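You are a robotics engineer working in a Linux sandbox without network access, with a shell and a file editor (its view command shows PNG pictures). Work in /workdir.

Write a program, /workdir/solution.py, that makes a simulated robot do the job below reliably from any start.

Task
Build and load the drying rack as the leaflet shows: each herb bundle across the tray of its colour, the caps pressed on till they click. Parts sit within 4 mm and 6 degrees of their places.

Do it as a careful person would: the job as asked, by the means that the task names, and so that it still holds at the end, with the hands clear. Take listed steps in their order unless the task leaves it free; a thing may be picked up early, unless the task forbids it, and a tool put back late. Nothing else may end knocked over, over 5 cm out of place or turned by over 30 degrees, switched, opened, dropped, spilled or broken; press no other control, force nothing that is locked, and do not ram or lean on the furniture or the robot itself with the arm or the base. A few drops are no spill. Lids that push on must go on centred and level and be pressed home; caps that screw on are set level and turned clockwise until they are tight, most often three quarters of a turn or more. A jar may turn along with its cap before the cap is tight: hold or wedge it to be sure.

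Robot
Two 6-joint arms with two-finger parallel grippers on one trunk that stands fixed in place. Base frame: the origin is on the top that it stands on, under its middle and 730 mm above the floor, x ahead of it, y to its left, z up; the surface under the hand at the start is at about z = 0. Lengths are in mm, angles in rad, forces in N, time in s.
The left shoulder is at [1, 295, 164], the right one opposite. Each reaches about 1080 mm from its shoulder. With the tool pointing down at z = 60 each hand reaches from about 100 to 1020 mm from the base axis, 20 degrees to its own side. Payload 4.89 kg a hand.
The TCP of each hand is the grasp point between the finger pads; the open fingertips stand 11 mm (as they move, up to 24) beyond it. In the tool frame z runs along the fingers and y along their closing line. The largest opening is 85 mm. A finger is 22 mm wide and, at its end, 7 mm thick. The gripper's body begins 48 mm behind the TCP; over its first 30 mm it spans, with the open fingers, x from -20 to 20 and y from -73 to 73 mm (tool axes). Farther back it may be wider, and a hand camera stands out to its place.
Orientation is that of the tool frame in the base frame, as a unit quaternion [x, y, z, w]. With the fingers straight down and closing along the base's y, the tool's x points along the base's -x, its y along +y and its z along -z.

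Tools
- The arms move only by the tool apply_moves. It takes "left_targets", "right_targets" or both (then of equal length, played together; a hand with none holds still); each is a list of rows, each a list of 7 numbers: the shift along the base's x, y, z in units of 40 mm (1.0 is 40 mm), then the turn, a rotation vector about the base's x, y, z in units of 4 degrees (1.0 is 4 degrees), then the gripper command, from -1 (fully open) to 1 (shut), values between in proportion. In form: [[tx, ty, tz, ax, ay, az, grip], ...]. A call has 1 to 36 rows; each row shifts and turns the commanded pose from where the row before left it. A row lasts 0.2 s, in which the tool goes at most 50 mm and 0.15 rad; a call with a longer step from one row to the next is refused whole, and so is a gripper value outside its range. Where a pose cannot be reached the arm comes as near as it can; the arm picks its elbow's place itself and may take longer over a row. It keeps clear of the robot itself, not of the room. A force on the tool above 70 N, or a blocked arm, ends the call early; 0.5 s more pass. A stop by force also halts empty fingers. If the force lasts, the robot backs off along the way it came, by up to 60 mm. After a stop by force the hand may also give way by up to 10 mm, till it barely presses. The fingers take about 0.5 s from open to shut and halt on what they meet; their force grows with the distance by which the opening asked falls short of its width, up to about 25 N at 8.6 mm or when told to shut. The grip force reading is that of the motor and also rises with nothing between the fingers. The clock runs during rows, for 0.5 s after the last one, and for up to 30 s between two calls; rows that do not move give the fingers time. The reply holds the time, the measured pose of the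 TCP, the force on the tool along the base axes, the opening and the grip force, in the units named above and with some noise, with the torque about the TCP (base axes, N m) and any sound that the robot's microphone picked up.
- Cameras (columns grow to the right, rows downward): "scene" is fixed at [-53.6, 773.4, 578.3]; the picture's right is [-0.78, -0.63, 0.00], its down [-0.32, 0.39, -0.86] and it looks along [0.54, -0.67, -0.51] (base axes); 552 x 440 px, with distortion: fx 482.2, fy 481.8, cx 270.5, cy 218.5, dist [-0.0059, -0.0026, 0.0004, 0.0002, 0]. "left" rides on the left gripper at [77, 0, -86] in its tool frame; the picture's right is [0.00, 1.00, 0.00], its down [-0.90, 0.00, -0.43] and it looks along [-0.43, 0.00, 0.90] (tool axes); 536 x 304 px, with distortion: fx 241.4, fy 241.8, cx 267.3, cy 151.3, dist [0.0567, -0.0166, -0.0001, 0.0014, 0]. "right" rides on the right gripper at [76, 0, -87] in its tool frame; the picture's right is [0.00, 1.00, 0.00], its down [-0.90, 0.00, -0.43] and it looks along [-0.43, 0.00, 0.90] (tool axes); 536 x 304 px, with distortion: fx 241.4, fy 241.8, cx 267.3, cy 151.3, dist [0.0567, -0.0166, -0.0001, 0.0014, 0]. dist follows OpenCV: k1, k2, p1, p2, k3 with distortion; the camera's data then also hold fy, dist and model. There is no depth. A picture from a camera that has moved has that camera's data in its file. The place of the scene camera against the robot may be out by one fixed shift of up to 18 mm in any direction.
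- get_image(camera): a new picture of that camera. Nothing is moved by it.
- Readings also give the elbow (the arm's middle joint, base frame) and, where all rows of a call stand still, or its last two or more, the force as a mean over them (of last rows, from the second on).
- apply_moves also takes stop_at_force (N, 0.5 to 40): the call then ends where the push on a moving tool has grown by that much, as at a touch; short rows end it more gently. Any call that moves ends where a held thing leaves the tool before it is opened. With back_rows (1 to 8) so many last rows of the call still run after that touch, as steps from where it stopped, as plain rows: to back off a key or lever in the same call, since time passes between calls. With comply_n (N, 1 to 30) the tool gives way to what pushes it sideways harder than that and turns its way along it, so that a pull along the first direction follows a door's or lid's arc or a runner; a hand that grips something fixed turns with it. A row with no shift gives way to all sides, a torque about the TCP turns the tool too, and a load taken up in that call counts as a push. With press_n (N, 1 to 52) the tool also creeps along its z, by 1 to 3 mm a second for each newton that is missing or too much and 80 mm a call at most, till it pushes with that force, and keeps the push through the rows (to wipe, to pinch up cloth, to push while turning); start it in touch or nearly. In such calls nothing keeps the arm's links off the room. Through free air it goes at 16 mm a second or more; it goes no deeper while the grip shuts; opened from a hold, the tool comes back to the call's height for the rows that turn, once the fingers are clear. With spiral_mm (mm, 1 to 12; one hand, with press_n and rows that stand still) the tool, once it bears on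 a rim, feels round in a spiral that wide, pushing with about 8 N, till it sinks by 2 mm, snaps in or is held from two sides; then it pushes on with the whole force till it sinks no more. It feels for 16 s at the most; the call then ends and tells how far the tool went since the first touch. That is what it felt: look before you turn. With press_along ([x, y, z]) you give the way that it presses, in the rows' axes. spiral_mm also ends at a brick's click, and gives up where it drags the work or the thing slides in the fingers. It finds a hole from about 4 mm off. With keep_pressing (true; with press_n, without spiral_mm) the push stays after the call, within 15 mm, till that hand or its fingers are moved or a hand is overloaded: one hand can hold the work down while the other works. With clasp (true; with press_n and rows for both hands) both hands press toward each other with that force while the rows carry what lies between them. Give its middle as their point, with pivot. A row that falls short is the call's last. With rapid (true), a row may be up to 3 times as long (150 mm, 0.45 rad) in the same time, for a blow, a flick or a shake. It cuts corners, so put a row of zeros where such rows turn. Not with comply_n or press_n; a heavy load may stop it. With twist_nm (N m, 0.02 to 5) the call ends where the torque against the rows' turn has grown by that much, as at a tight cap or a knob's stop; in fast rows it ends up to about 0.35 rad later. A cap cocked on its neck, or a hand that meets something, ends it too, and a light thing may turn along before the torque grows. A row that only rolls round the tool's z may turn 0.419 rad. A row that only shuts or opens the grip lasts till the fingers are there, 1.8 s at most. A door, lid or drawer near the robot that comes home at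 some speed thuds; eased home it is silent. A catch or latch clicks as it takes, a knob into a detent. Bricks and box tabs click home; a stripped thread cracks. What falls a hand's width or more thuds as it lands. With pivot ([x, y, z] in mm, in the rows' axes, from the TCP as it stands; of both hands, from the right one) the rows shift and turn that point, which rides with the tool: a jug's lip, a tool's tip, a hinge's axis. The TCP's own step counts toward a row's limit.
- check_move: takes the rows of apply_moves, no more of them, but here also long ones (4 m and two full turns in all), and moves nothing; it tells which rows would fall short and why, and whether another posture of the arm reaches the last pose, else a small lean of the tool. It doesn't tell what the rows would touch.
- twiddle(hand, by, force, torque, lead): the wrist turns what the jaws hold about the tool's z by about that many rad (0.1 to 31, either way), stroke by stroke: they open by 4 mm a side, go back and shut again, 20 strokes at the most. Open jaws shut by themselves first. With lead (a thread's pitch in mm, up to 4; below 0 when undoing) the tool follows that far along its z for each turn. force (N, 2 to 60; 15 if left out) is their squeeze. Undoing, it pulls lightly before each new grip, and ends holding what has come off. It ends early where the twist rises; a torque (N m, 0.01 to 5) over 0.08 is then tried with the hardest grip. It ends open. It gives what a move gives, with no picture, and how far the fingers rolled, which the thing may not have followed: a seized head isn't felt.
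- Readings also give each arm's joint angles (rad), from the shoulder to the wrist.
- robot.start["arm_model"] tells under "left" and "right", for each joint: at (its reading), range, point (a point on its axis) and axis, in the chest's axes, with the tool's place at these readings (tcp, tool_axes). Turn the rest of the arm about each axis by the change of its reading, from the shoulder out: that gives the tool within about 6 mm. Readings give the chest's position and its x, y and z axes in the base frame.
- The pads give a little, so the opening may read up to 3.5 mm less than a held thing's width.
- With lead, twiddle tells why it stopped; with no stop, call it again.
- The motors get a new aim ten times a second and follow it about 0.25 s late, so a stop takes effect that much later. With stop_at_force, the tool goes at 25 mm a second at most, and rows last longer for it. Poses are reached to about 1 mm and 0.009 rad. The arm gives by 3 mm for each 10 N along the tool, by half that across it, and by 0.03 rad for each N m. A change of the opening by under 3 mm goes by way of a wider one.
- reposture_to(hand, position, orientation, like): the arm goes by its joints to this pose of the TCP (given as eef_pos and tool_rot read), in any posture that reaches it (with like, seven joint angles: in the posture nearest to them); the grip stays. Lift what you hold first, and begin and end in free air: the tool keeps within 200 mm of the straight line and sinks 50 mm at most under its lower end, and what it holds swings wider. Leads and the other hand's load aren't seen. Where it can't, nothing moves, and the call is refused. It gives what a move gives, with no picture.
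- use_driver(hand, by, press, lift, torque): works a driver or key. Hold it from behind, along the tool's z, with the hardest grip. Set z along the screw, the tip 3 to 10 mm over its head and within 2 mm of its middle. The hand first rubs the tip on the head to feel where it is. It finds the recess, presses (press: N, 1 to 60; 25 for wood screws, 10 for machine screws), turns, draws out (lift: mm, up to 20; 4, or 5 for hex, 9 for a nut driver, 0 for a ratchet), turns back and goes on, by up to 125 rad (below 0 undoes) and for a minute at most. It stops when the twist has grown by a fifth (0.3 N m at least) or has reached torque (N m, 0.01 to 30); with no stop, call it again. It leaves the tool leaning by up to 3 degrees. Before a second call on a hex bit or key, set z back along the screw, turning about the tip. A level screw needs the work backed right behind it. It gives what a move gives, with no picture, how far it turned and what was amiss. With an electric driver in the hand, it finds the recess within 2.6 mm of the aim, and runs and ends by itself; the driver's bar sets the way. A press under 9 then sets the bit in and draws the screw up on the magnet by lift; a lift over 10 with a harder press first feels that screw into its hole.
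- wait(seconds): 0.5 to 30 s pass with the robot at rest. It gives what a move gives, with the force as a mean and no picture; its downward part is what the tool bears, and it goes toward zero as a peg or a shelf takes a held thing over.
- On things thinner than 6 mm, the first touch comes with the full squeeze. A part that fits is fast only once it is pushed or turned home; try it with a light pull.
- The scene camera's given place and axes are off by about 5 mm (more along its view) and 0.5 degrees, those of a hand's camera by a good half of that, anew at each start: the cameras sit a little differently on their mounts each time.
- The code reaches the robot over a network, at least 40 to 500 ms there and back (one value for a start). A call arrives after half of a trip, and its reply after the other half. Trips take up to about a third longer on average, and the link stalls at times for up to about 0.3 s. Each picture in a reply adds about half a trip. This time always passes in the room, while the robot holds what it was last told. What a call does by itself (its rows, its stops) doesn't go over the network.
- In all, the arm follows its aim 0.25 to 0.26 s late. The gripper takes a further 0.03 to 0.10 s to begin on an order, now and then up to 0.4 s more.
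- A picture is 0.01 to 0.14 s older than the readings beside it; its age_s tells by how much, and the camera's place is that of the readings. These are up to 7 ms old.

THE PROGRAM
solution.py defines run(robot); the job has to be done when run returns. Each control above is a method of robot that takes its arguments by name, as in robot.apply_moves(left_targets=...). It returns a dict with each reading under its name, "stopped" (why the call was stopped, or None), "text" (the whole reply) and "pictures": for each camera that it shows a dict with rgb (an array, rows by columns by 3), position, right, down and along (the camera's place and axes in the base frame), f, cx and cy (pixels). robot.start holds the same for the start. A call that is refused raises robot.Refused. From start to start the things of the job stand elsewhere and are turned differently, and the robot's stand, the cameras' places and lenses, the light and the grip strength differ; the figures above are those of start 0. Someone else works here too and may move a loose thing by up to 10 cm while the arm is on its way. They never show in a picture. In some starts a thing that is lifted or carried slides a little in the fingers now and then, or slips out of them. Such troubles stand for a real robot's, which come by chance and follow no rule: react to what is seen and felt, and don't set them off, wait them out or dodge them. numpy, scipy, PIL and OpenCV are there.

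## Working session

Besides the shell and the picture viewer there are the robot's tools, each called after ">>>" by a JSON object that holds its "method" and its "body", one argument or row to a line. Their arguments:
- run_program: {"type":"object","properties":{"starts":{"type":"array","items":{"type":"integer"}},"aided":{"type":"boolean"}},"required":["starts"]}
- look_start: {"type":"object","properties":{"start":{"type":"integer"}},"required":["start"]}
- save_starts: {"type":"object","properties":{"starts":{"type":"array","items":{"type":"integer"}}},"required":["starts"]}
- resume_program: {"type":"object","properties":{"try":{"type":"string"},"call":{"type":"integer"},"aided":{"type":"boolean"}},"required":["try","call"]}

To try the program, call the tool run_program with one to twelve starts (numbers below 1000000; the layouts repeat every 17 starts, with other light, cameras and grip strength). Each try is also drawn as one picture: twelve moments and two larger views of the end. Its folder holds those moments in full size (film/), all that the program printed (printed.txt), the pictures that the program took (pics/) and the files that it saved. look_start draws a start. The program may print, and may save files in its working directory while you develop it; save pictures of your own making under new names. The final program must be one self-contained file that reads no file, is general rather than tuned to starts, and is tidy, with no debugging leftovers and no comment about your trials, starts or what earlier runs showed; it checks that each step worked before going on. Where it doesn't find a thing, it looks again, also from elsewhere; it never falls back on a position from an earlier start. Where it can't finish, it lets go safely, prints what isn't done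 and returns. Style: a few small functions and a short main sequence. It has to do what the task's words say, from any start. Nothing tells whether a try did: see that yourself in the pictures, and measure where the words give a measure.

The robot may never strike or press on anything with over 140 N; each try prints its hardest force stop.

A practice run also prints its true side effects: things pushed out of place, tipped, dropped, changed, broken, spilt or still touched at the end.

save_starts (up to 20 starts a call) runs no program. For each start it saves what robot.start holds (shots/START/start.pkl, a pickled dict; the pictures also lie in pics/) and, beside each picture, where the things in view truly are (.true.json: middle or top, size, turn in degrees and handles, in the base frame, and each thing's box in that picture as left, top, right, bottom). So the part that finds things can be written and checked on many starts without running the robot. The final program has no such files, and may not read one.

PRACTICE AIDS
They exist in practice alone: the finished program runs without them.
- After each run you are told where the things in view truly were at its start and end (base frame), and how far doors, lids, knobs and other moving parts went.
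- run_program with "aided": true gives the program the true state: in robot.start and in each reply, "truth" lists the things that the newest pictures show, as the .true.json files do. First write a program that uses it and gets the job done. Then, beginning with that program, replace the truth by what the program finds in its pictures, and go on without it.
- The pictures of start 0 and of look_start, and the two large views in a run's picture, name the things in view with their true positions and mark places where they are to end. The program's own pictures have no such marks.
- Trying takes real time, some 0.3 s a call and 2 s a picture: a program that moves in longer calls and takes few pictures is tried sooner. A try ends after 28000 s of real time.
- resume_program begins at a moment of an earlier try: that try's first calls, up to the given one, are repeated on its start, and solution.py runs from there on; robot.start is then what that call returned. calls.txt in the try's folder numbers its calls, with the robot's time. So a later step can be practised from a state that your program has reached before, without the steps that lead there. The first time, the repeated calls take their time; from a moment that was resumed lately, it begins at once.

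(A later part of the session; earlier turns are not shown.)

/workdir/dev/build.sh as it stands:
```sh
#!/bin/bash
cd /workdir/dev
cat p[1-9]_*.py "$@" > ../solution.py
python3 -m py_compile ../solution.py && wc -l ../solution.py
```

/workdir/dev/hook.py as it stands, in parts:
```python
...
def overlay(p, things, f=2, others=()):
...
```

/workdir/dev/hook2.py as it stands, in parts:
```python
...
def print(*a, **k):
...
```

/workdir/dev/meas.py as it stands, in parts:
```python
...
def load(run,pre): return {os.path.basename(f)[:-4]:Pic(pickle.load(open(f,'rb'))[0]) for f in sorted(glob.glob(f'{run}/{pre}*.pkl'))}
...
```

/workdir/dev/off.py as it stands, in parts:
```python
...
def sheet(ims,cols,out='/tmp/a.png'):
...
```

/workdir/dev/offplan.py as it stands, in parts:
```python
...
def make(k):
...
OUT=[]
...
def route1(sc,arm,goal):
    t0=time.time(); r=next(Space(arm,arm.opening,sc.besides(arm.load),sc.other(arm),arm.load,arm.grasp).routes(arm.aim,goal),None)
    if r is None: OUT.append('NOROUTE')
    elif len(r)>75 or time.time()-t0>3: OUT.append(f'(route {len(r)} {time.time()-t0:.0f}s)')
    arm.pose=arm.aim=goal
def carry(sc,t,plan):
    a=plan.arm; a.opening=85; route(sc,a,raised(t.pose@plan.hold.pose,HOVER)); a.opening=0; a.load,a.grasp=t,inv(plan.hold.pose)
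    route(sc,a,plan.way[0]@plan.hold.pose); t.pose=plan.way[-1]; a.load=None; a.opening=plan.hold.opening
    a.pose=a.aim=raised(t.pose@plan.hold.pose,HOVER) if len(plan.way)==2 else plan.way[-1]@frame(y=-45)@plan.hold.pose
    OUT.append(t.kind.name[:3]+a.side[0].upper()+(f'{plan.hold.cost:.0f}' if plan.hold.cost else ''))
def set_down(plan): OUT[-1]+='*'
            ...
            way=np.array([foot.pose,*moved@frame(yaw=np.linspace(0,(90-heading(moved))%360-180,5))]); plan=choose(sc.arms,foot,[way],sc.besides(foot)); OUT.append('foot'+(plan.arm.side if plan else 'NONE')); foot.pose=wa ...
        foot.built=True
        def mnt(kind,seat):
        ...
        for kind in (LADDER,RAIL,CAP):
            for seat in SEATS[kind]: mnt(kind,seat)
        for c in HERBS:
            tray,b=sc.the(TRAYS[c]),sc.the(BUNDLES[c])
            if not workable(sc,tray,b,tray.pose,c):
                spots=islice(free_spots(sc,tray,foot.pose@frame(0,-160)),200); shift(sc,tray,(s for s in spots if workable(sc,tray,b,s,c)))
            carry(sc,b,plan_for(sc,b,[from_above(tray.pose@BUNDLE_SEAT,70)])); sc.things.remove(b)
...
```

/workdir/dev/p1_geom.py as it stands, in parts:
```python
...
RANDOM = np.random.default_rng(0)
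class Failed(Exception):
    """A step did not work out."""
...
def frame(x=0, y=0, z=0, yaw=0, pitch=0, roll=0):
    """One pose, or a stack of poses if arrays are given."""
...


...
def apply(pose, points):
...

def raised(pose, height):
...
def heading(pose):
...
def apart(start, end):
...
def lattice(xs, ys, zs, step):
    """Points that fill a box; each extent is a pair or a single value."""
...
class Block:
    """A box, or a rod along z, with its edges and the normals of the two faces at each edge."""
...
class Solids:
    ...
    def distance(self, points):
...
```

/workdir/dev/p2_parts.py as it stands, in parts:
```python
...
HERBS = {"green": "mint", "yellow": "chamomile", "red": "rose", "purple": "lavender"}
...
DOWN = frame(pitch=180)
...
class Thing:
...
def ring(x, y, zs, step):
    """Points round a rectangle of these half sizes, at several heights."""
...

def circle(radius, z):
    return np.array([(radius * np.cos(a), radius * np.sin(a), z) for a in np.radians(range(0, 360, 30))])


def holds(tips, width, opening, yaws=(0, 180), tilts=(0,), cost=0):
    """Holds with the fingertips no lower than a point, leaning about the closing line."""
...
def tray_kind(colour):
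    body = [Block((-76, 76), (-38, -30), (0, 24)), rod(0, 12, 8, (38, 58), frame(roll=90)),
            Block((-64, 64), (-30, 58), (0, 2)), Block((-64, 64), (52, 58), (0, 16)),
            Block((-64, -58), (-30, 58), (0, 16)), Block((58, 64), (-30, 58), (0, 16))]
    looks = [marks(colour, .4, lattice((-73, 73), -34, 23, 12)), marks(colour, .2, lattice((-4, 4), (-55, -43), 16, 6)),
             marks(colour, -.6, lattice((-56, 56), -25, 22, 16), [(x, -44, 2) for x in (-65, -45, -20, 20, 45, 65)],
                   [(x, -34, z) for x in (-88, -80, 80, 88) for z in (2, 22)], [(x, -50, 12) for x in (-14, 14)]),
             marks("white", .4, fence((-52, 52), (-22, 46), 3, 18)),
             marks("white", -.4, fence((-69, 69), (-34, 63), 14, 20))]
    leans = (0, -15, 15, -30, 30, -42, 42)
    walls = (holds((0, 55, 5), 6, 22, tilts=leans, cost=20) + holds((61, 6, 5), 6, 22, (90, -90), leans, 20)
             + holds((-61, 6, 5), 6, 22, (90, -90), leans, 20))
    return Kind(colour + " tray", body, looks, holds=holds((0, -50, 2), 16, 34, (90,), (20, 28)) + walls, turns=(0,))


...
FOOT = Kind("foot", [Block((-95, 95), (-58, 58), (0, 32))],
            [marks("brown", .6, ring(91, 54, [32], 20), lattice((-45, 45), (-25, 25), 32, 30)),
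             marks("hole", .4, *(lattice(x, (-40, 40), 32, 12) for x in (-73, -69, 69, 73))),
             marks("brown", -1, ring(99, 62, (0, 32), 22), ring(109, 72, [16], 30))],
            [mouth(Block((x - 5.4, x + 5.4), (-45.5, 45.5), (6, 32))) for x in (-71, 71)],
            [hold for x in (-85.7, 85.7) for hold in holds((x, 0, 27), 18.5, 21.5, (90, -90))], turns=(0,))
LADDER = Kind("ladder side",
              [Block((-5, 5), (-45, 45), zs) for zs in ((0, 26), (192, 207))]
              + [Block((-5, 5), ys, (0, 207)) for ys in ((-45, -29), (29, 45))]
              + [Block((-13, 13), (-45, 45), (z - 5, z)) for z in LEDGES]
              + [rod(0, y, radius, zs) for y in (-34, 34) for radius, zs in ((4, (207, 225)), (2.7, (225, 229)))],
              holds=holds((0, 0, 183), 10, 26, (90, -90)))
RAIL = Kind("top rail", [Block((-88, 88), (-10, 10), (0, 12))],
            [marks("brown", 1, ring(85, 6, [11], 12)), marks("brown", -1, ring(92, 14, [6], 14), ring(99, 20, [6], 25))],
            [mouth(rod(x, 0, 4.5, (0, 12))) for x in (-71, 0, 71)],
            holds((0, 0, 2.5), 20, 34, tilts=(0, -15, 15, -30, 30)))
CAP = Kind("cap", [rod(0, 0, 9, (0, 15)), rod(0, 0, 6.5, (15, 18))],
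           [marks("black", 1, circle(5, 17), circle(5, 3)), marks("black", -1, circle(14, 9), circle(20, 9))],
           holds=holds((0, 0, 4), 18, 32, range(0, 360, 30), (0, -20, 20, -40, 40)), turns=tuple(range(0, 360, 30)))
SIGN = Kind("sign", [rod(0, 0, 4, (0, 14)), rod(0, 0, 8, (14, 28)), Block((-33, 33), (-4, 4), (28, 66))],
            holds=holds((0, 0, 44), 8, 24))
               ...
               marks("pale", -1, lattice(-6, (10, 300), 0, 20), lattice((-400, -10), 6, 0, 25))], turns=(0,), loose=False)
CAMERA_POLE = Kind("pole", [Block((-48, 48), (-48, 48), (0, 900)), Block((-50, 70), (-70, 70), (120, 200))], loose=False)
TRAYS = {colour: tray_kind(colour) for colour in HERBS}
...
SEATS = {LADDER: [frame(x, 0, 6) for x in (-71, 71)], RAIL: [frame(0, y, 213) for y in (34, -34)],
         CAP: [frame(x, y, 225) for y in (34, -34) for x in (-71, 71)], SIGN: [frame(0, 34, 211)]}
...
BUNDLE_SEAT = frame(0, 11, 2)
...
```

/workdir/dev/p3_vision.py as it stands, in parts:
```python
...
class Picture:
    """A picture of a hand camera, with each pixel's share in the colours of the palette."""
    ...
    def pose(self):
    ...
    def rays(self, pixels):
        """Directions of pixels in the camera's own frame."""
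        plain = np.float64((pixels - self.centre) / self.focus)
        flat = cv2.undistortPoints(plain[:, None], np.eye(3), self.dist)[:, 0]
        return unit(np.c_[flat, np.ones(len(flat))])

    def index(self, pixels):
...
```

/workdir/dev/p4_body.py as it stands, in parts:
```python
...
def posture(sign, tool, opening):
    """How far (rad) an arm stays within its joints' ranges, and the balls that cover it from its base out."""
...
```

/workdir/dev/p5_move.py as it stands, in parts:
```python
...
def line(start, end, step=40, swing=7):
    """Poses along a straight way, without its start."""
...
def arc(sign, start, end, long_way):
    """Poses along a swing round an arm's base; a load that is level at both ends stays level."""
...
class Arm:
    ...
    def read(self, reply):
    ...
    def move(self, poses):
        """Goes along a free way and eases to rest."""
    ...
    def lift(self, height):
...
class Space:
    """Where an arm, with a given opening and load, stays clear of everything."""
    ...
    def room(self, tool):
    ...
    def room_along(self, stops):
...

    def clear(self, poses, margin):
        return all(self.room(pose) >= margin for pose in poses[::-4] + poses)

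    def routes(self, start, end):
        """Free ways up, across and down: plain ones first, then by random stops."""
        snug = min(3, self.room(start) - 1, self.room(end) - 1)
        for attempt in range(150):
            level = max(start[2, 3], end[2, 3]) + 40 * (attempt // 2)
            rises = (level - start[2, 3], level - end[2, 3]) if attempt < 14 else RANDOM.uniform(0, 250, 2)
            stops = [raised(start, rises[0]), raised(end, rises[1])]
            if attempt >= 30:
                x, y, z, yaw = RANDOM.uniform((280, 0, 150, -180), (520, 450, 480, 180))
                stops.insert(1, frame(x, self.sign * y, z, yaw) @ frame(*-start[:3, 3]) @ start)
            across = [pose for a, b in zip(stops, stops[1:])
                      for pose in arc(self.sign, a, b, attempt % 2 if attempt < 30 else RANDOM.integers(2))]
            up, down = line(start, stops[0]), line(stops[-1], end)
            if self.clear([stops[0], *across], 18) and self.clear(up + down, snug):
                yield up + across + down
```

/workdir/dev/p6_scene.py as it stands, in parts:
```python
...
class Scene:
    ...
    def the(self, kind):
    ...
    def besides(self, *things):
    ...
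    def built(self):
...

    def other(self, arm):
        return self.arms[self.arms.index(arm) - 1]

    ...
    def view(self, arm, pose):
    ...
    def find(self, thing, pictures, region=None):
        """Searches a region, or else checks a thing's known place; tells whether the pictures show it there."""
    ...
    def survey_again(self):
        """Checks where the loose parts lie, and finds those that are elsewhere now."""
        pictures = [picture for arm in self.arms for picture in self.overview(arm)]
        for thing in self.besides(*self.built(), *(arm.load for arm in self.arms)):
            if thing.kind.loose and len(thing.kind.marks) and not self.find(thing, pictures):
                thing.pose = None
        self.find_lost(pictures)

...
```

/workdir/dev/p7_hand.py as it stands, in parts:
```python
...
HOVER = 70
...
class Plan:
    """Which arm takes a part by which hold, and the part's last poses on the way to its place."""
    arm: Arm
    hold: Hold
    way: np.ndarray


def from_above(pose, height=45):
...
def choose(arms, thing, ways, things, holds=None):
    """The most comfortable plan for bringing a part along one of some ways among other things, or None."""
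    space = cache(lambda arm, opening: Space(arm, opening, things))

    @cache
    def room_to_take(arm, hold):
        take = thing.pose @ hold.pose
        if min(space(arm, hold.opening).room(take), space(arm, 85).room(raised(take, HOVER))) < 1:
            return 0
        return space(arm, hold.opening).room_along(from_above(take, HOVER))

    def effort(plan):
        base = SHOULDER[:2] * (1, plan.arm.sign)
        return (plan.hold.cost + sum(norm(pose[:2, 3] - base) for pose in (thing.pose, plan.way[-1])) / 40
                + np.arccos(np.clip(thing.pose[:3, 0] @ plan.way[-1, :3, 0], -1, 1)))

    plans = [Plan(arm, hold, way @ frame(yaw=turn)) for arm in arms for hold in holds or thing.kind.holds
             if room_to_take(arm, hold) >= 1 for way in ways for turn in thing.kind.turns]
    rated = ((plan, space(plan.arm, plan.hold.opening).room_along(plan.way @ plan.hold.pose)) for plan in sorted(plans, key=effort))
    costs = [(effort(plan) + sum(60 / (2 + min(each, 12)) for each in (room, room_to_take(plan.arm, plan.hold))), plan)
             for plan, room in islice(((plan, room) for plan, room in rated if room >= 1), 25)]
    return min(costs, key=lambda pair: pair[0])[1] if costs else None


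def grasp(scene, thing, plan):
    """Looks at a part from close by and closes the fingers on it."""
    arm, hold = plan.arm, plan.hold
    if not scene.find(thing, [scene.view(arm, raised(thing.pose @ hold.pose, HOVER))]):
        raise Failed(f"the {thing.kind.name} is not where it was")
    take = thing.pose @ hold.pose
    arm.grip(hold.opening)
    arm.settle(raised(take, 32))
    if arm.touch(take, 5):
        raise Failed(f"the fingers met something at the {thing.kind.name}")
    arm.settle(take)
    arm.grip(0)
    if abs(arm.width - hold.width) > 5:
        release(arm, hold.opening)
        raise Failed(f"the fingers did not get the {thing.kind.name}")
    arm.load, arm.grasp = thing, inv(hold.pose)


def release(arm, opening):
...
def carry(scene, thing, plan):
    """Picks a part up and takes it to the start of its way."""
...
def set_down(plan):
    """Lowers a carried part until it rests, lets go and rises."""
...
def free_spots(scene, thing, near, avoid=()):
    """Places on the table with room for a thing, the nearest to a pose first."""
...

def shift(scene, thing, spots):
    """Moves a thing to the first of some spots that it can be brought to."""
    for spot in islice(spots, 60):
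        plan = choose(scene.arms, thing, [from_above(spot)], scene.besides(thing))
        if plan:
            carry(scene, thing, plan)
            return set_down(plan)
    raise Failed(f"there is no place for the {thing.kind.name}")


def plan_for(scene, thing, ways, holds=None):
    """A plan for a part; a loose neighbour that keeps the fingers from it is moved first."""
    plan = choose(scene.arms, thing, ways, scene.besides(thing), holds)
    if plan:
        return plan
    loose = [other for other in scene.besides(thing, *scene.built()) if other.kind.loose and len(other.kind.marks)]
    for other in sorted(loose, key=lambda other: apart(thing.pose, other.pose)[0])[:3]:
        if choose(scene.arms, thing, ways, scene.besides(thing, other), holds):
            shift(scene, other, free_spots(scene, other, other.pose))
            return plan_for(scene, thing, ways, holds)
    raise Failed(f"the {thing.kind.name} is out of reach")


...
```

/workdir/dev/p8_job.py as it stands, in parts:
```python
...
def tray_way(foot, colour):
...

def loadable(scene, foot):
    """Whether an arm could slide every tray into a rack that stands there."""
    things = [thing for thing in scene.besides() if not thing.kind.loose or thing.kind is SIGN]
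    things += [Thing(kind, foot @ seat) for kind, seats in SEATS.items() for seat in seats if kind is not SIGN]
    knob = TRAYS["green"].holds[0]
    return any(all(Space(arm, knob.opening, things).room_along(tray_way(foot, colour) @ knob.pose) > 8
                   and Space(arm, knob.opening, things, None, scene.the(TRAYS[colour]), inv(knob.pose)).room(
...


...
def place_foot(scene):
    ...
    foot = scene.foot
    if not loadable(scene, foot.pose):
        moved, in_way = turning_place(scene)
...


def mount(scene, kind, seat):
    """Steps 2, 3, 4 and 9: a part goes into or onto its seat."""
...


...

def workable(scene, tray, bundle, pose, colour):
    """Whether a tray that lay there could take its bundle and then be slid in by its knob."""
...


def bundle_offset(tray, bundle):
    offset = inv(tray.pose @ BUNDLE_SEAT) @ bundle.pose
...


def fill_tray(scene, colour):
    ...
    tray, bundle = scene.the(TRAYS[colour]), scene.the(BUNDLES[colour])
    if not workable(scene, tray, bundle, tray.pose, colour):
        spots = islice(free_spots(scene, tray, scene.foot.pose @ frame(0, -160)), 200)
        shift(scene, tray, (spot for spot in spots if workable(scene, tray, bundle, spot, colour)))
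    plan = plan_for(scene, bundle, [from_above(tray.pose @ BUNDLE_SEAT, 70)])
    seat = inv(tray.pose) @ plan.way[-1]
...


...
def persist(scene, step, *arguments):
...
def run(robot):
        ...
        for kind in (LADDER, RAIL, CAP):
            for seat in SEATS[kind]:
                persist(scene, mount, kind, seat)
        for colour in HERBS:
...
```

```bash
cd /workdir/dev; cat > /tmp/t.py <<'E'
import sys; sys.argv=sys.argv[:1]
exec(open('/workdir/dev/offplan.py').read())
for k in (4,3,11):
  scene=make(k); foot=scene.foot.pose
  things = [thing for thing in scene.besides() if not thing.kind.loose or thing.kind is SIGN]
  things += [Thing(kind, foot @ seat) for kind, seats in SEATS.items() for seat in seats if kind is not SIGN]
  for knob in TRAYS["green"].holds[:2]:
    for arm in scene.arms:
        print(k,arm.side,[(round(Space(arm, knob.opening, things).room_along(tray_way(foot, c) @ knob.pose),1) if 1 else 0, round(Space(arm, knob.opening, things, None, scene.the(TRAYS[c]), inv(knob.pose)).room(tray_way(foot, c)[0] @ knob.pose),1)) for c in HERBS].__repr__().replace('np.float64',''))
print(knob.pose.round(2).tolist())
E
python3 /tmp/t.py
```

```text
4 right [((-9.4), (-9.4)), ((-9.4), (-9.4)), ((-9.4), (-9.4)), ((-9.4), (-9.4))]
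4 left [((2.5), (2.5)), ((-1.9), (2.5)), ((2.5), (2.5)), ((2.5), (2.5))]
4 right [((-27.0), (-27.0)), ((-27.0), (-27.0)), ((-27.0), (-27.0)), ((-27.0), (-27.0))]
4 left [((-27.6), (-27.6)), ((-27.6), (-27.6)), ((-27.6), (-27.6)), ((-27.6), (-27.6))]
3 right [((12.1), (20.0)), ((-1.9), (20.0)), ((19.5), (20.0)), ((16.9), (20.0))]
3 left [((8.5), (8.5)), ((-1.9), (17.4)), ((19.5), (20.0)), ((16.9), (20.0))]
3 right [((24.7), (20.0)), ((15.5), (20.0)), ((30.5), (20.0)), ((19.1), (20.0))]
3 left [((-10.8), (-10.8)), ((-5.1), (-5.1)), ((0.1), (0.1)), ((3.6), (3.6))]
11 right [((12.1), (20.0)), ((-1.9), (20.0)), ((19.5), (20.0)), ((16.9), (20.0))]
11 left [((12.1), (20.0)), ((-1.9), (20.0)), ((19.5), (20.0)), ((16.9), (20.0))]
11 right [((9.2), (15.4)), ((15.5), (20.0)), ((30.5), (20.0)), ((19.1), (20.0))]
11 left [((9.2), (15.4)), ((15.5), (20.0)), ((30.5), (20.0)), ((19.1), (20.0))]
[[-0.0, -1.0, 0.0, -0.0], [-0.88, 0.0, 0.47, -61.03], [-0.47, 0.0, -0.88, 27.91], [0.0, 0.0, 0.0, 1.0]]
```

```bash
cd /workdir; python3 - <<'E'
import pickle,cv2,numpy as np,glob
ims=[pickle.load(open(f'runs/006_start0/{f}.pkl','rb'))[0]['rgb'][...,::-1] for f in ('l_pole0','l_pole1','l_g1','l_g2')]
print(sorted(glob.glob('runs/012_start4/film/*')))
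fs=sorted(glob.glob('runs/012_start4/film/*'))
f=[cv2.resize(cv2.imread(x),(536,400)) for x in (fs[5],fs[-1])]
cv2.imwrite('/tmp/a.png',np.vstack([np.hstack(ims[:2]),np.hstack(ims[2:]),np.hstack(f)]))
E
```

```text
['runs/012_start4/film/00_0s.png', 'runs/012_start4/film/01_30s.png', 'runs/012_start4/film/02_57s.png', 'runs/012_start4/film/03_90s.png', 'runs/012_start4/film/04_122s.png', 'runs/012_start4/film/05_146s.png', 'runs/012_start4/film/06_189s.png', 'runs/012_start4/film/07_223s.png', 'runs/012_start4/film/08_283s.png', 'runs/012_start4/film/09_354s.png', 'runs/012_start4/film/10_415s.png', 'runs/012_start4/film/11_492s.png']
```

View /tmp/a.png

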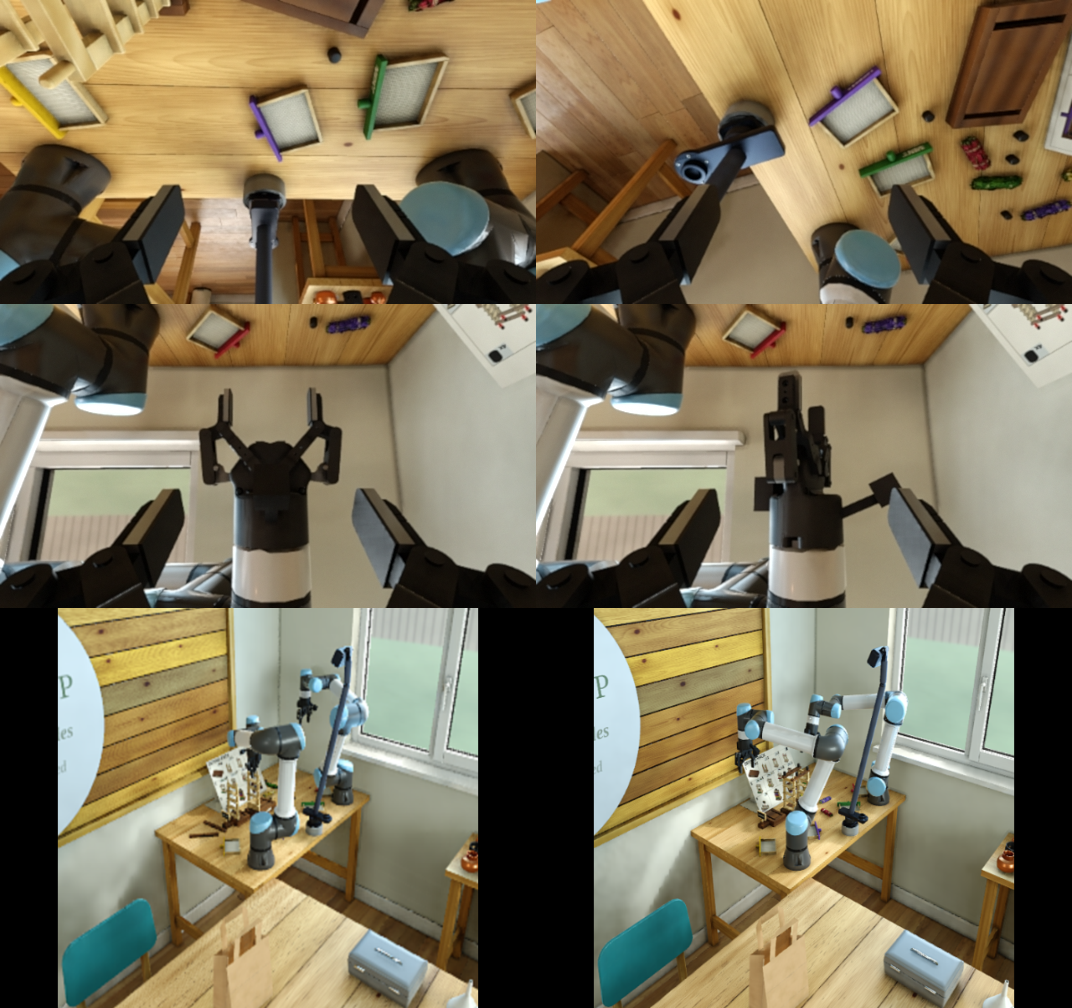

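```bash
cd /workdir/dev; python3 - <<'E'
s=open('p2_parts.py').read()
s=s.replace('''[Block((-48, 48), (-48, 48), (0, 900)), Block((-50, 70), (-70, 70), (120, 200))], loose=False)''','''[Block((-18, 18), (-18, 18), (0, 1200)), Block((-42, 42), (-42, 42), (0, 110)),
                            Block((-120, 70), (-32, 32), (100, 170))], loose=False)''').replace("(90,), (20, 28))","(90,), (26, 18))")
open('p2_parts.py','w').write(s)
E
./build.sh hook.py hook2.py; cat > /tmp/t.py <<'E'
exec(open('/workdir/dev/off.py').read())
ims=[]
for f in ('l_pole0','l_pole1'):
    d,p,R,_=pickle.load(open(f'/workdir/runs/006_start0/{f}.pkl','rb')); arm=types.SimpleNamespace(mount=np.eye(4),pose=np.eye(4))
    P=Picture(d,arm,np.zeros((0,4))); ims.append(overlay(P,[Thing(CAMERA_POLE,np.eye(4))],2)[150:,150:750])
sheet(ims,2)
E
python3 /tmp/t.py; (timeout 550 python3 offplan.py 0 1 2 3 4 5 6 7 8 > /tmp/o1 2>&1 & timeout 550 python3 offplan.py 9 10 11 12 13 14 15 16 > /tmp/o2 2>&1; wait); cat /tmp/o1 /tmp/o2
```

```text
1278 ../solution.py
0 14s TURN[-30.   0.] capR* footright ladL ladL topL topL capR capR capR capR minR greR4 NOROUTE NOROUTE yelR20* chaR NOROUTE yelR5 redR23* rosR redR4 lavR purR4 sigL
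1 11s TURN[0. 0.] footright ladL ladR topL topL capR capR capR capR4 greR20* minR3 greR4 yelR23* chaR yelR5 redR23* rosR redR4 purR20* NOROUTE NOROUTE lavR purR4 sigL
2 15s TURN[ 15. -15.] footleft ladL ladL topL topL capR NOROUTE capR4 capR capR greR20* NOROUTE NOROUTE minR3 greR4 NOROUTE yelL4* NOROUTE chaR NOROUTE NOROUTE yelR5 rosR9 NOROUTE redR4 purL20* lavR purL4 sigL
3 7s ladL ladL topL topL capR capR capR capR greR20* minR greL4 yelL28* chaR yelR5 redR23* rosR6 redR4 purL23* lavR purR4 sigL
4 16s TURN[15.  0.] footleft ladL ladL topL3 topL capR capR capR4 capR4 NOROUTE NOROUTE greR20* minR NOROUTE greL4 yelL23* chaL6 yelL5 redR4* NOROUTE rosR NOROUTE redR4 purL20* lavR3 purL4 sigL
5 7s ladL ladR topL topL capR capR capR NOROUTE NOROUTE capR4 greR20* minR greR4 chaR3 yelL5 redR20* rosR redL4 purR20* lavR purR4 sigL
6 15s TURN[-15.   0.] footNONE ladL ladR topL topL capR capR capR capR4 minR3 greR4 NOROUTE yelL4* NOROUTE chaR yelR5 NOROUTE redR23* NOROUTE rosR9 redR4 lavR purL4 sigL
7 3s ladL ladL topL topL capR capR FAILED the cap is out of reach
8 10s ladL ladL topL topL capR NOROUTE NOROUTE capR capR capR greR20* minR greL4 yelL26* chaR NOROUTE yelR5 redR20* rosR9 redR4 purL26* lavR purR4 sigL
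9 12s ladL ladR topL topL capR4 NOROUTE NOROUTE capR capR capR4 minR3 NOROUTE greR4 chaR9 NOROUTE NOROUTE yelL5 redR20* rosR redL4 purR20* lavR purR4 sigL
10 24s TURN[-75. 120.] purR23* footleft ladL ladL topL topL capR capR capL capL NOROUTE greR28* NOROUTE minR NOROUTE (route 85 1s) greL4 NOROUTE yelL23* chaL3 NOROUTE yelL5 redR20* rosR redL5 purR4* lavR purL4 sigL
11 13s ladL ladL topL3 topL capR NOROUTE NOROUTE capR capR capR8 NOROUTE greR20* NOROUTE NOROUTE minR greL4 yelL20* chaR yelL5 NOROUTE redR4* NOROUTE rosR redL5 purL23* lavR purL4 sigL
12 9s ladL ladL topL NOROUTE NOROUTE topL3 capR capR capR capR4 greL20* minR greL4 yelL4* chaR yelL5 redR20* rosR redL4 purL4* lavR purL4 sigL
13 11s ladL ladL topL topL capR4 capR capR capR4 FAILED there is no place for the green tray
14 3s ladL ladL topL topL capR capR capR FAILED the cap is out of reach
15 10s TURN[-15.   0.] footNONE ladL ladR topL topL NOROUTE NOROUTE capR4 capR capR capR4 greR20* minR3 greR4 NOROUTE yelL5* chaR yelR5 redR20* rosR redR4 lavR purR4 sigL
16 11s TURN[-30.   0.] footNONE ladL ladL topL topL capR NOROUTE NOROUTE capR capR capR4 minR greR4 yelR23* chaR yelR5 NOROUTE redR4* rosR redR4 purR20* lavR purR4 sigL
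```

View /tmp/a.png

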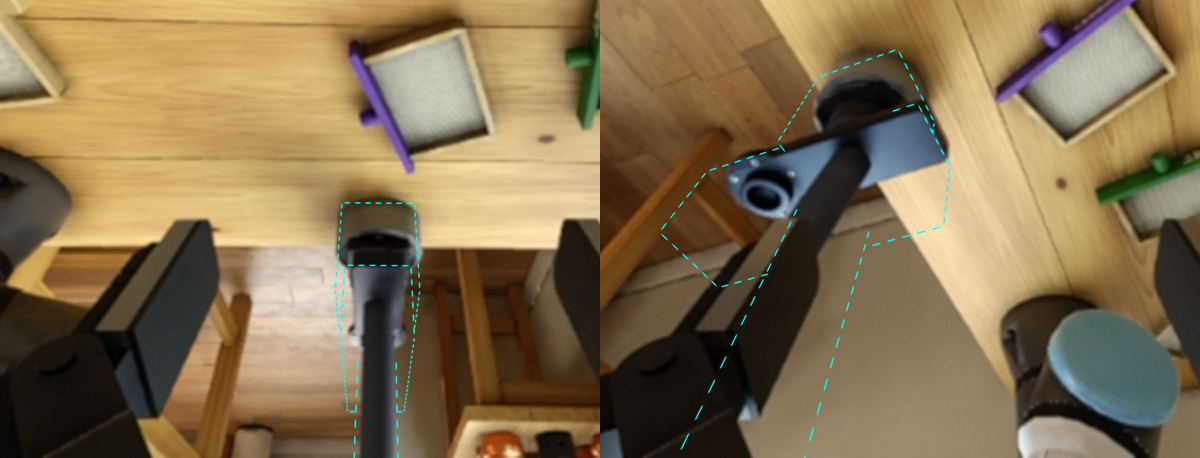

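```bash
cd /workdir/dev; python3 - <<'E'
s=open('offplan.py').read()
s=s.replace("    if r is None: OUT.append('NOROUTE')","""    if r is None:
        OUT.append('NOROUTE'); sp=Space(arm,arm.opening,sc.besides(arm.load),sc.other(arm),arm.load,arm.grasp)
        v=lambda p:np.r_[p[:3,3],Rotation.from_matrix((p@DOWN)[:3,:3]).as_euler('ZYX',degrees=True)]
        if os.environ.get('V'):
            for p in (arm.aim,goal): print('  ',arm.side,arm.load and arm.load.kind.name,v(p),np.array([sp.room(raised(p,h)) for h in (0,40,80,120,200,300)]),round(posture(arm.sign,p,0)[0],2))""")
open('offplan.py','w').write(s)
E
V=1 python3 offplan.py 0 2 9 12 | cut -c1-200
```

```text
   right None [291. -48.  75.  -0. -18.  -0.] [48. 39. 47. 61. 71. 78.] 0.43
   right None [310. 353.  98.  99.  -0.   0.] [  8.   1. -12. -26. -38. -inf] 0.82
   right yellow tray [310. 353.  98.  99.  -0.   0.] [  8.  -0. -12. -26. -38. -inf] 0.82
   right yellow tray [ 289. -165.   74.  147.   -0.   -0.] [25. 25. 26. 32. 54. 88.] 0.31
   right yellow tray [ 200. -181.   98.  -33.  -26.    0.] [ 53.  24.   2. -11. -22. -15.] 0.21
   right yellow tray [225. -48. 123.  -0. -26.  -0.] [20. 20. 20. 20. 41. 41.] 0.4
0 13s TURN[-30.   0.] capR* footright ladL ladL topL topL capR capR capR capR minR greR4 NOROUTE NOROUTE yelR20* chaR NOROUTE yelR5 redR23* rosR redR4 lavR purR4 sigL
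   right None [433.  88. 322. -90.  -0.   0.] [ 78. 102. 102. 102. 102. -inf] 0.69
   right None [ 677. -270.  100. -123.   20.    0.] [12. 12. 12. 12. 12. 12.] 0.91
   right None [ 277. -175.   98. -113.   -0.    0.] [34. 30. 42. 37. 33. 37.] 0.32
   right None [ 443. -484.   99.   -7.  -15.   -0.] [10. 10. 10. 10. 10. 10.] 0.27
   right mint bundle [ 443. -484.   99.   -7.  -15.   -0.] [10. 10. 10. 10. 10. 10.] 0.27
   right mint bundle [ 239. -152.  101. -113.  -15.    0.] [49. 49. 48. 40. 33. 38.] 0.33
   right green tray [ 174. -131.   98.  -23.  -18.   -0.] [ 20. -11. -32. -46. -58. -51.] 0.28
   right green tray [219.  17.  81.  -0. -18.  -0.] [20. 20. 20. 20. 26. 36.] 0.54
   left yellow tray [281. 232.  98. 138. -18.   0.] [ 37.  33.  34.  52. 101. 102.] 0.22
   left yellow tray [ 206. -144.   73.  -21.  -18.    0.] [12. 10. 14. 16. 18. 18.] 0.8
   left None [ 206. -144.   98.  -21.  -18.    0.] [ 9. 13. 16. 18. 18. 18.] 0.82
   left None [400. 440. 380.   0.  -0.   0.] [102. 102. 102. 102. 102. 102.] 0.99
   right None [ 270. -168.   98.   69.   -0.    0.] [61. 47. 38. 32. 28. 32.] 0.32
   right None [ 203. -143.   98.  -21.  -26.   -0.] [ 33.  -2. -27. -44. -59. -56.] 0.24
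   right yellow tray [ 203. -143.   98.  -21.  -26.   -0.] [ 33.  -2. -27. -44. -59. -56.] 0.24
   right yellow tray [216.  17. 123.  -0. -26.  -0.] [ 9. 13. 13. 13. 13. 13.] 0.56
   right red tray [ 284. -383.   98.  175.  -18.    0.] [31.  8.  2.  7. 50. 61.] 0.1
   right red tray [219.  17. 165.  -0. -18.  -0.] [20. 20. 20. 28. 36. 36.] 0.65
2 15s TURN[ 15. -15.] footleft ladL ladL topL topL capR NOROUTE capR4 capR capR greR20* NOROUTE NOROUTE minR3 NOROUTE greR4 NOROUTE yelL4* NOROUTE chaR NOROUTE NOROUTE yelR5 rosR9 NOROUTE redR4 purL20
   right None [449. -12. 325.  85. -20.   0.] [ 79. 102. 102. 102. 102. 102.] 0.97
   right None [ 674. -372.   98.   65.   -0.    0.] [2. 2. 2. 2. 2. 2.] 1.07
   right cap [ 674. -372.   98.   65.   -0.    0.] [2. 2. 2. 2. 2. 2.] 1.07
   right cap [ 438. -145.  297.   85.   -0.    0.] [ 37.  76. 102. 102. 102. 102.] 1.01
   right green tray [ 255. -283.   98.  158.  -18.    0.] [ 22.  -5. -13.  -7.  40.  86.] 0.11
   right green tray [230. -56.  81.  -5. -18.  -0.] [20. 20. 20. 20. 26. 71.] 0.38
   right None [ 212.  208.   99. -170.  -45.    0.] [14.  1. -3.  9. 29. 52.] 0.42
   right None [ 400. -440.  380.    0.   -0.    0.] [102. 102. 102. 102. 102. 102.] 0.99
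   left yellow tray [209. 135.  98. 100. -26.   0.] [ 74.  96. 102. 102. 102. 102.] 0.34
   left yellow tray [227. -56. 123.  -5. -26.  -0.] [8. 8. 8. 8. 8. 8.] 0.64
9 12s ladL ladR topL topL capR4 NOROUTE NOROUTE capR capR capR4 minR3 NOROUTE greR4 chaR9 NOROUTE NOROUTE yelL5 redR23* rosR3 redL4 purR20* lavR purR4 sigL
   left None [436.  21. 309.  84.  -0.   0.] [ 82. 102. 102. 102. 102. 102.] 0.95
   left None [604. 319.  98.  17.  15.  -0.] [ 4.  6. 13. 13. 13. 13.] 1.08
   left top rail [604. 319.  98.  17.  15.  -0.] [ 9. 13. 13. 13. 13. 13.] 1.08
   left top rail [369.  35. 286.  84.  15.   0.] [ 24.  64. 102. 102. 102. 102.] 0.91
12 10s ladL ladL topL NOROUTE NOROUTE topL3 capR capR capR capR4 greL20* minR greL4 yelL4* chaR yelL5 redR20* rosR redL4 purL4* lavR purL4 sigL
```

```bash
cd /workdir/dev; python3 - <<'E'
s=open('p5_move.py').read()
a=s.index('    def clear(self')
s=s[:a]+'''    def routes(self, start, end):
        """Free ways up, across and down: plain ones first, then by random stops. Only their ends may be snug."""
        snug = [min(3, self.room(pose) - 1) for pose in (start, end)]

        def free(pose):
            ways = [np.hypot(*(pose - other)[:2, 3]) + apart(pose, other)[1] for other in (start, end)]
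            return self.room(pose) >= min(18, *(margin + way / 15 for margin, way in zip(snug, ways)))

        for attempt in range(400):
            level = max(start[2, 3], end[2, 3]) + 40 * (attempt // 2)
            rises = (level - start[2, 3], level - end[2, 3]) if attempt < 14 else RANDOM.choice((0, 0, 30, 90, 200), 2)
            stops = [raised(start, rises[0]), raised(end, rises[1])]
            if attempt >= 30:
                x, y, z, yaw = RANDOM.uniform((250, -150, 100, -180), (520, 450, 480, 180))
                stops.insert(1, frame(x, self.sign * y, z, yaw) @ frame(*-start[:3, 3]) @ start)
            across = [pose for a, b in zip(stops, stops[1:])
                      for pose in arc(self.sign, a, b, attempt % 2 if attempt < 30 else RANDOM.integers(2))]
            route = line(start, stops[0]) + across + line(stops[-1], end)
            if all(map(free, stops + route[::5] + route)):
                yield route


'''
open('p5_move.py','w').write(s)
s=open('p2_parts.py').read()
s=s.replace("range(0, 360, 30), (0, -20, 20, -40, 40))","range(0, 360, 15), (0, -12, 12, -25, 25, -40, 40))")
open('p2_parts.py','w').write(s)
s=open('p7_hand.py').read()
s=s.replace("    way: np.ndarray\n","    way: np.ndarray\n    cost: float = 0\n")
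a=s.index('    plans = [Plan('); b=s.index('def grasp(')
s=s[:a]+'''    def rated(plans):
        for plan in plans:
            rooms = room_to_take(plan.arm, plan.hold), space(plan.arm, plan.hold.opening).room_along(plan.way @ plan.hold.pose)
            if min(rooms) >= 1:
                plan.cost = effort(plan) + sum(100 / (2 + min(room, 15)) for room in rooms)
                yield plan

    plans = [Plan(arm, hold, way @ frame(yaw=turn)) for arm in arms for hold in holds or thing.kind.holds
             if room_to_take(arm, hold) >= 1 for way in ways for turn in thing.kind.turns]
    return cheapest(islice(rated(sorted(plans, key=effort)), 40))


def cheapest(plans):
    return min(filter(None, plans), key=lambda plan: plan.cost, default=None)


'''+s[b:]
a=s.index('def shift('); b=s.index('def plan_for(')
s=s[:a]+'''def shift(scene, thing, spots):
    """Moves a thing to the one of some spots that is easiest to reach."""
    plan = choose(scene.arms, thing, [from_above(spot) for spot in islice(spots, 8)], scene.besides(thing))
    if not plan:
        raise Failed(f"the {thing.kind.name} cannot be moved aside")
    carry(scene, thing, plan)
    set_down(plan)


'''+s[b:]
open('p7_hand.py','w').write(s)
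s=open('p8_job.py').read()
a=s.index('def loadable('); b=s.index('def mount(')
s=s[:a]+'''def with_rack(scene, foot):
    """What will stand on the table when the trays go in, apart from the loose parts."""
    return ([thing for thing in scene.besides() if not thing.kind.loose or thing.kind is SIGN] + [Thing(FOOT, foot)]
            + [Thing(kind, foot @ seat) for kind in (LADDER, RAIL, CAP) for seat in SEATS[kind]])


def loadable(scene, foot, margin):
    """Whether one arm could slide every tray into a rack that stands there."""
    things, tray = with_rack(scene, foot), scene.the(TRAYS["green"])

    def room(arm, knob, way):
        return min(Space(arm, knob.opening, things).room_along(way @ knob.pose),
                   Space(arm, knob.opening, things, None, tray, inv(knob.pose)).room(way[0] @ knob.pose))

    return any(all(any(room(arm, knob, tray_way(foot, colour)) > margin for knob in tray.kind.holds[:2]) for colour in HERBS)
               for arm in scene.arms)


def turning_plan(scene):
    """How to drag and turn the foot so that its front is free, and which loose parts lie in the way of that."""
    foot, options = scene.foot, []
    disc = np.vstack([circle(radius, 9, 10) for radius in (70, 92, 113)])
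    for x, y, _ in lattice((-150, 90), (-150, 150), 0, 15):
        moved = frame(x, y) @ foot.pose
        swept = np.vstack([*apply(np.array(line(foot.pose, moved, 15)), ring(95, 58, [9], 15)), apply(moved, disc)])
        in_way = [thing for thing in scene.besides(foot) if thing.kind.solids.distance(apply(inv(thing.pose), swept)).min() < 7]
        if all(thing.kind.loose for thing in in_way):
            options.append((100 * len(in_way) + np.hypot(x, y), moved, in_way))
    for _, moved, in_way in sorted(options, key=lambda option: option[0]):
        for turn in sorted(range(-180, 181, 30), key=abs):
            way = np.array([foot.pose, *moved @ frame(yaw=np.linspace(0, turn, 5))])
            if loadable(scene, way[-1], 15) and (plan := choose(scene.arms, foot, [way], scene.besides(foot, *in_way))):
                return plan, in_way
    raise Failed("there is no room to turn the foot")


def place_foot(scene):
    """Step 1: the foot stays where it is, unless its front has no room for the trays."""
    foot = scene.foot
    if not loadable(scene, foot.pose, 5):
        plan, in_way = turning_plan(scene)
        for thing in in_way:
            shift(scene, thing, free_spots(scene, thing, thing.pose, [Thing(FOOT, pose) for pose in plan.way]))
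        grasp(scene, foot, plan)
        stops = [foot.pose, *plan.way[1:]]
        plan.arm.move([pose @ plan.hold.pose for a, b in zip(stops, stops[1:]) for pose in line(a, b, 8, 3)])
        release(plan.arm, plan.hold.opening)
        plan.arm.lift(HOVER)
        foot.pose = plan.way[-1]
        if not scene.find(foot, [scene.view(plan.arm, plan.arm.aim)]):
            raise Failed("the foot is not where it should be")
    foot.built = True


def clear_round_rack(scene):
    """Moves parts that the finished frame would put out of reach, as far as the hands get at them now."""
    frame_to_be = with_rack(scene, scene.foot.pose)
    for thing in scene.on_table():
        ways = [from_above(thing.pose)]
        if (apart(thing.pose, scene.foot.pose)[0] < 220 and not choose(scene.arms, thing, ways, frame_to_be)
                and choose(scene.arms, thing, ways, scene.besides(thing))):
            shift(scene, thing, free_spots(scene, thing, scene.foot.pose @ frame(0, -200)))


'''+s[b:]
s=s.replace('''            for seat in SEATS[kind]:
                persist(scene, mount''','''            persist(scene, clear_round_rack)
            for seat in SEATS[kind]:
                persist(scene, mount''')
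a=s.index('def workable('); b=s.index('def bundle_offset')
s=s[:a]+'''def workable(scene, tray, bundle, pose, colour, limit):
    """Whether a tray that lay there could take its bundle and then be slid in by its knob, at no more than some cost."""
    moved = Thing(tray.kind, pose)
    plan = choose(scene.arms, moved, [tray_way(scene.foot.pose, colour)], scene.besides(tray, bundle), tray.kind.holds[:2])
    return plan and plan.cost < limit and choose(scene.arms, bundle, [from_above(pose @ BUNDLE_SEAT)], [moved, *with_rack(scene, scene.foot.pose)])


'''+s[b:]
s=s.replace('''    if not workable(scene, tray, bundle, tray.pose, colour):
        spots = islice(free_spots(scene, tray, scene.foot.pose @ frame(0, -160)), 200)
        shift(scene, tray, (spot for spot in spots if workable(scene, tray, bundle, spot, colour)))
''','''    if not workable(scene, tray, bundle, tray.pose, colour, 70):
        spots = free_spots(scene, tray, scene.foot.pose @ frame(0, -160))
        shift(scene, tray, (spot for spot in spots if workable(scene, tray, bundle, spot, colour, 70)))
''')
open('p8_job.py','w').write(s)
s=open('p2_parts.py').read()
s=s.replace('''def circle(radius, z):
    return np.array([(radius * np.cos(a), radius * np.sin(a), z) for a in np.radians(range(0, 360, 30))])''','''def circle(radius, z, step=30):
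    return np.array([(radius * np.cos(a), radius * np.sin(a), z) for a in np.radians(range(0, 360, step))])''')
open('p2_parts.py','w').write(s)
s=open('p6_scene.py').read()
s=s.replace('''    def other(self''','''    def on_table(self):
        """The loose parts that lie about."""
        return [thing for thing in self.besides(self.foot, *(arm.load for arm in self.arms))
                if thing.kind.loose and len(thing.kind.marks) and not thing.built]

    def other(self''')
s=s.replace('''        for thing in self.besides(*self.built(), *(arm.load for arm in self.arms)):
            if thing.kind.loose and len(thing.kind.marks) and not self.find(thing, pictures):''','''        for thing in self.on_table():
            if not self.find(thing, pictures):''')
open('p6_scene.py','w').write(s)
s=open('p7_hand.py').read()
s=s.replace('''    loose = [other for other in scene.besides(thing, *scene.built()) if other.kind.loose and len(other.kind.marks)]
    for other in sorted(loose, key=lambda other: apart(thing.pose, other.pose)[0])[:3]:''','''    for other in sorted(scene.on_table(), key=lambda other: apart(thing.pose, other.pose)[0])[1:4]:''')
open('p7_hand.py','w').write(s)
s=open('offplan.py').read()
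a=s.index("        if not loadable("); b=s.index("        foot.built=True")
s=s[:a]+'''        if not loadable(sc,foot.pose,5):
            plan,in_way=turning_plan(sc); OUT.append(f'TURN{(plan.way[-1]-foot.pose)[:2,3]}>{heading(plan.way[-1]):.0f}{plan.arm.side[0]}{plan.cost:.0f}')
            for t in in_way: shift(sc,t,free_spots(sc,t,t.pose,[Thing(FOOT,p) for p in plan.way]))
            foot.pose=plan.way[-1]
'''+s[b:]
s=s.replace("            for seat in SEATS[kind]: mnt","            clear_round_rack(sc)\n            for seat in SEATS[kind]: mnt")
s=s.replace("tray.pose,c):","tray.pose,c,70):").replace("spots=islice(free_spots(sc,tray,foot.pose@frame(0,-160)),200)","spots=free_spots(sc,tray,foot.pose@frame(0,-160))").replace("workable(sc,tray,b,s,c)","workable(sc,tray,b,s,c,70)")
s=s.replace("(f'{plan.hold.cost:.0f}' if plan.hold.cost else '')","f'{plan.cost:.0f}'")
open('offplan.py','w').write(s)
E
cat > plan.sh <<'E'
./build.sh hook.py hook2.py; (timeout 550 python3 offplan.py 0 1 2 3 4 5 6 7 8 > /tmp/o1 2>&1 & timeout 550 python3 offplan.py 9 10 11 12 13 14 15 16 > /tmp/o2 2>&1; wait); cat /tmp/o1 /tmp/o2
E
bash plan.sh
```

```text
1307 ../solution.py
0 58s FAILED there is no room to turn the foot
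1 26s ladL38 ladR39 topL41 topL45 capR43 capR41 capR37 capR55 greR51* minR45 greR39 yelR64* chaR46 NOROUTE yelR41 redR52* rosR43 redR41 purR56* lavR47 purR38 sigL39
2 70s FAILED there is no room to turn the foot
3 26s ladL36 ladL37 topL38 topL42 capR43 capR40 capR36 capR44 greR55* minR50 greL55 yelL68* chaR48 yelL51 redR53* rosR56 redR39 (route 43 5s) purL66* lavR46 purL56 sigL33
4 25s ladL35 ladL37 topL44 topL40 capR45 capR46 capR46 capR43 greR51* minR49 (route 74 4s) greR44 yelL53* chaL58 yelL44 redR37* rosR46 redR42 purL57* lavR48 purL44 sigL37
5 13s ladL39 ladR40 topL42 topL46 capR44 capR37 capR45 capR47 greR51* minR44 greR39 chaR57 yelL47 redR50* rosR45 redR37 purR59* lavR49 purR41 sigL41
6 68s FAILED there is no room to turn the foot
7 11s ladL35 ladL37 topL38 topL42 capR47 capR39 FAILED the cap is out of reach
8 24s ladL36 ladL38 topL37 topL42 capR42 capR49 capR38 capR44 greR58* minR43 greR45 NOROUTE yelL62* chaR48 yelR49 redR53* redR56* redR54* rosR60 FAILED the red tray is out of reach
9 19s ladL38 ladR40 topL39 topL43 capR50 capR59 capR40 capR38 minR43 NOROUTE greR41 chaR63 yelL47 redR51* rosR43 redR38 purR59* lavR48 purR39 sigL40
10 28s ladL35 ladL37 topL36 topL44 capR42 capR39 capR54 capR49 greR53* minR44 greR43 yelL66* chaR47 yelR44 redR53* rosR49 redR39 NOROUTE purR67* lavR44 purR41 sigL34
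11 30s ladL42 ladL38 topL40 topL42 capR44 capR43 capR43 capR36 greR67* minR61 greL47 yelL52* chaR53 yelL43 NOROUTE redR64* NOROUTE rosR61 redL41 purL55* lavR56 purL40 sigL38
12 22s ladL35 ladL37 topL44 topL45 capR46 capR40 capR45 capR38 greL57* minR50 greL42 yelL38* chaR54 yelL45 redR56* rosR49 redR54 purL38* lavR53 purL40 sigL37
13 18s ladL42 ladL39 topL46 topL42 capR49 capR37 capR46 capR43 FAILED the green tray cannot be moved aside
14 22s capR54* ladL42 ladL39 topL46 topL39 capR42 capR42 capR43 capL42 FAILED the green tray cannot be moved aside
15 62s FAILED there is no room to turn the foot
16 54s FAILED there is no room to turn the foot
```

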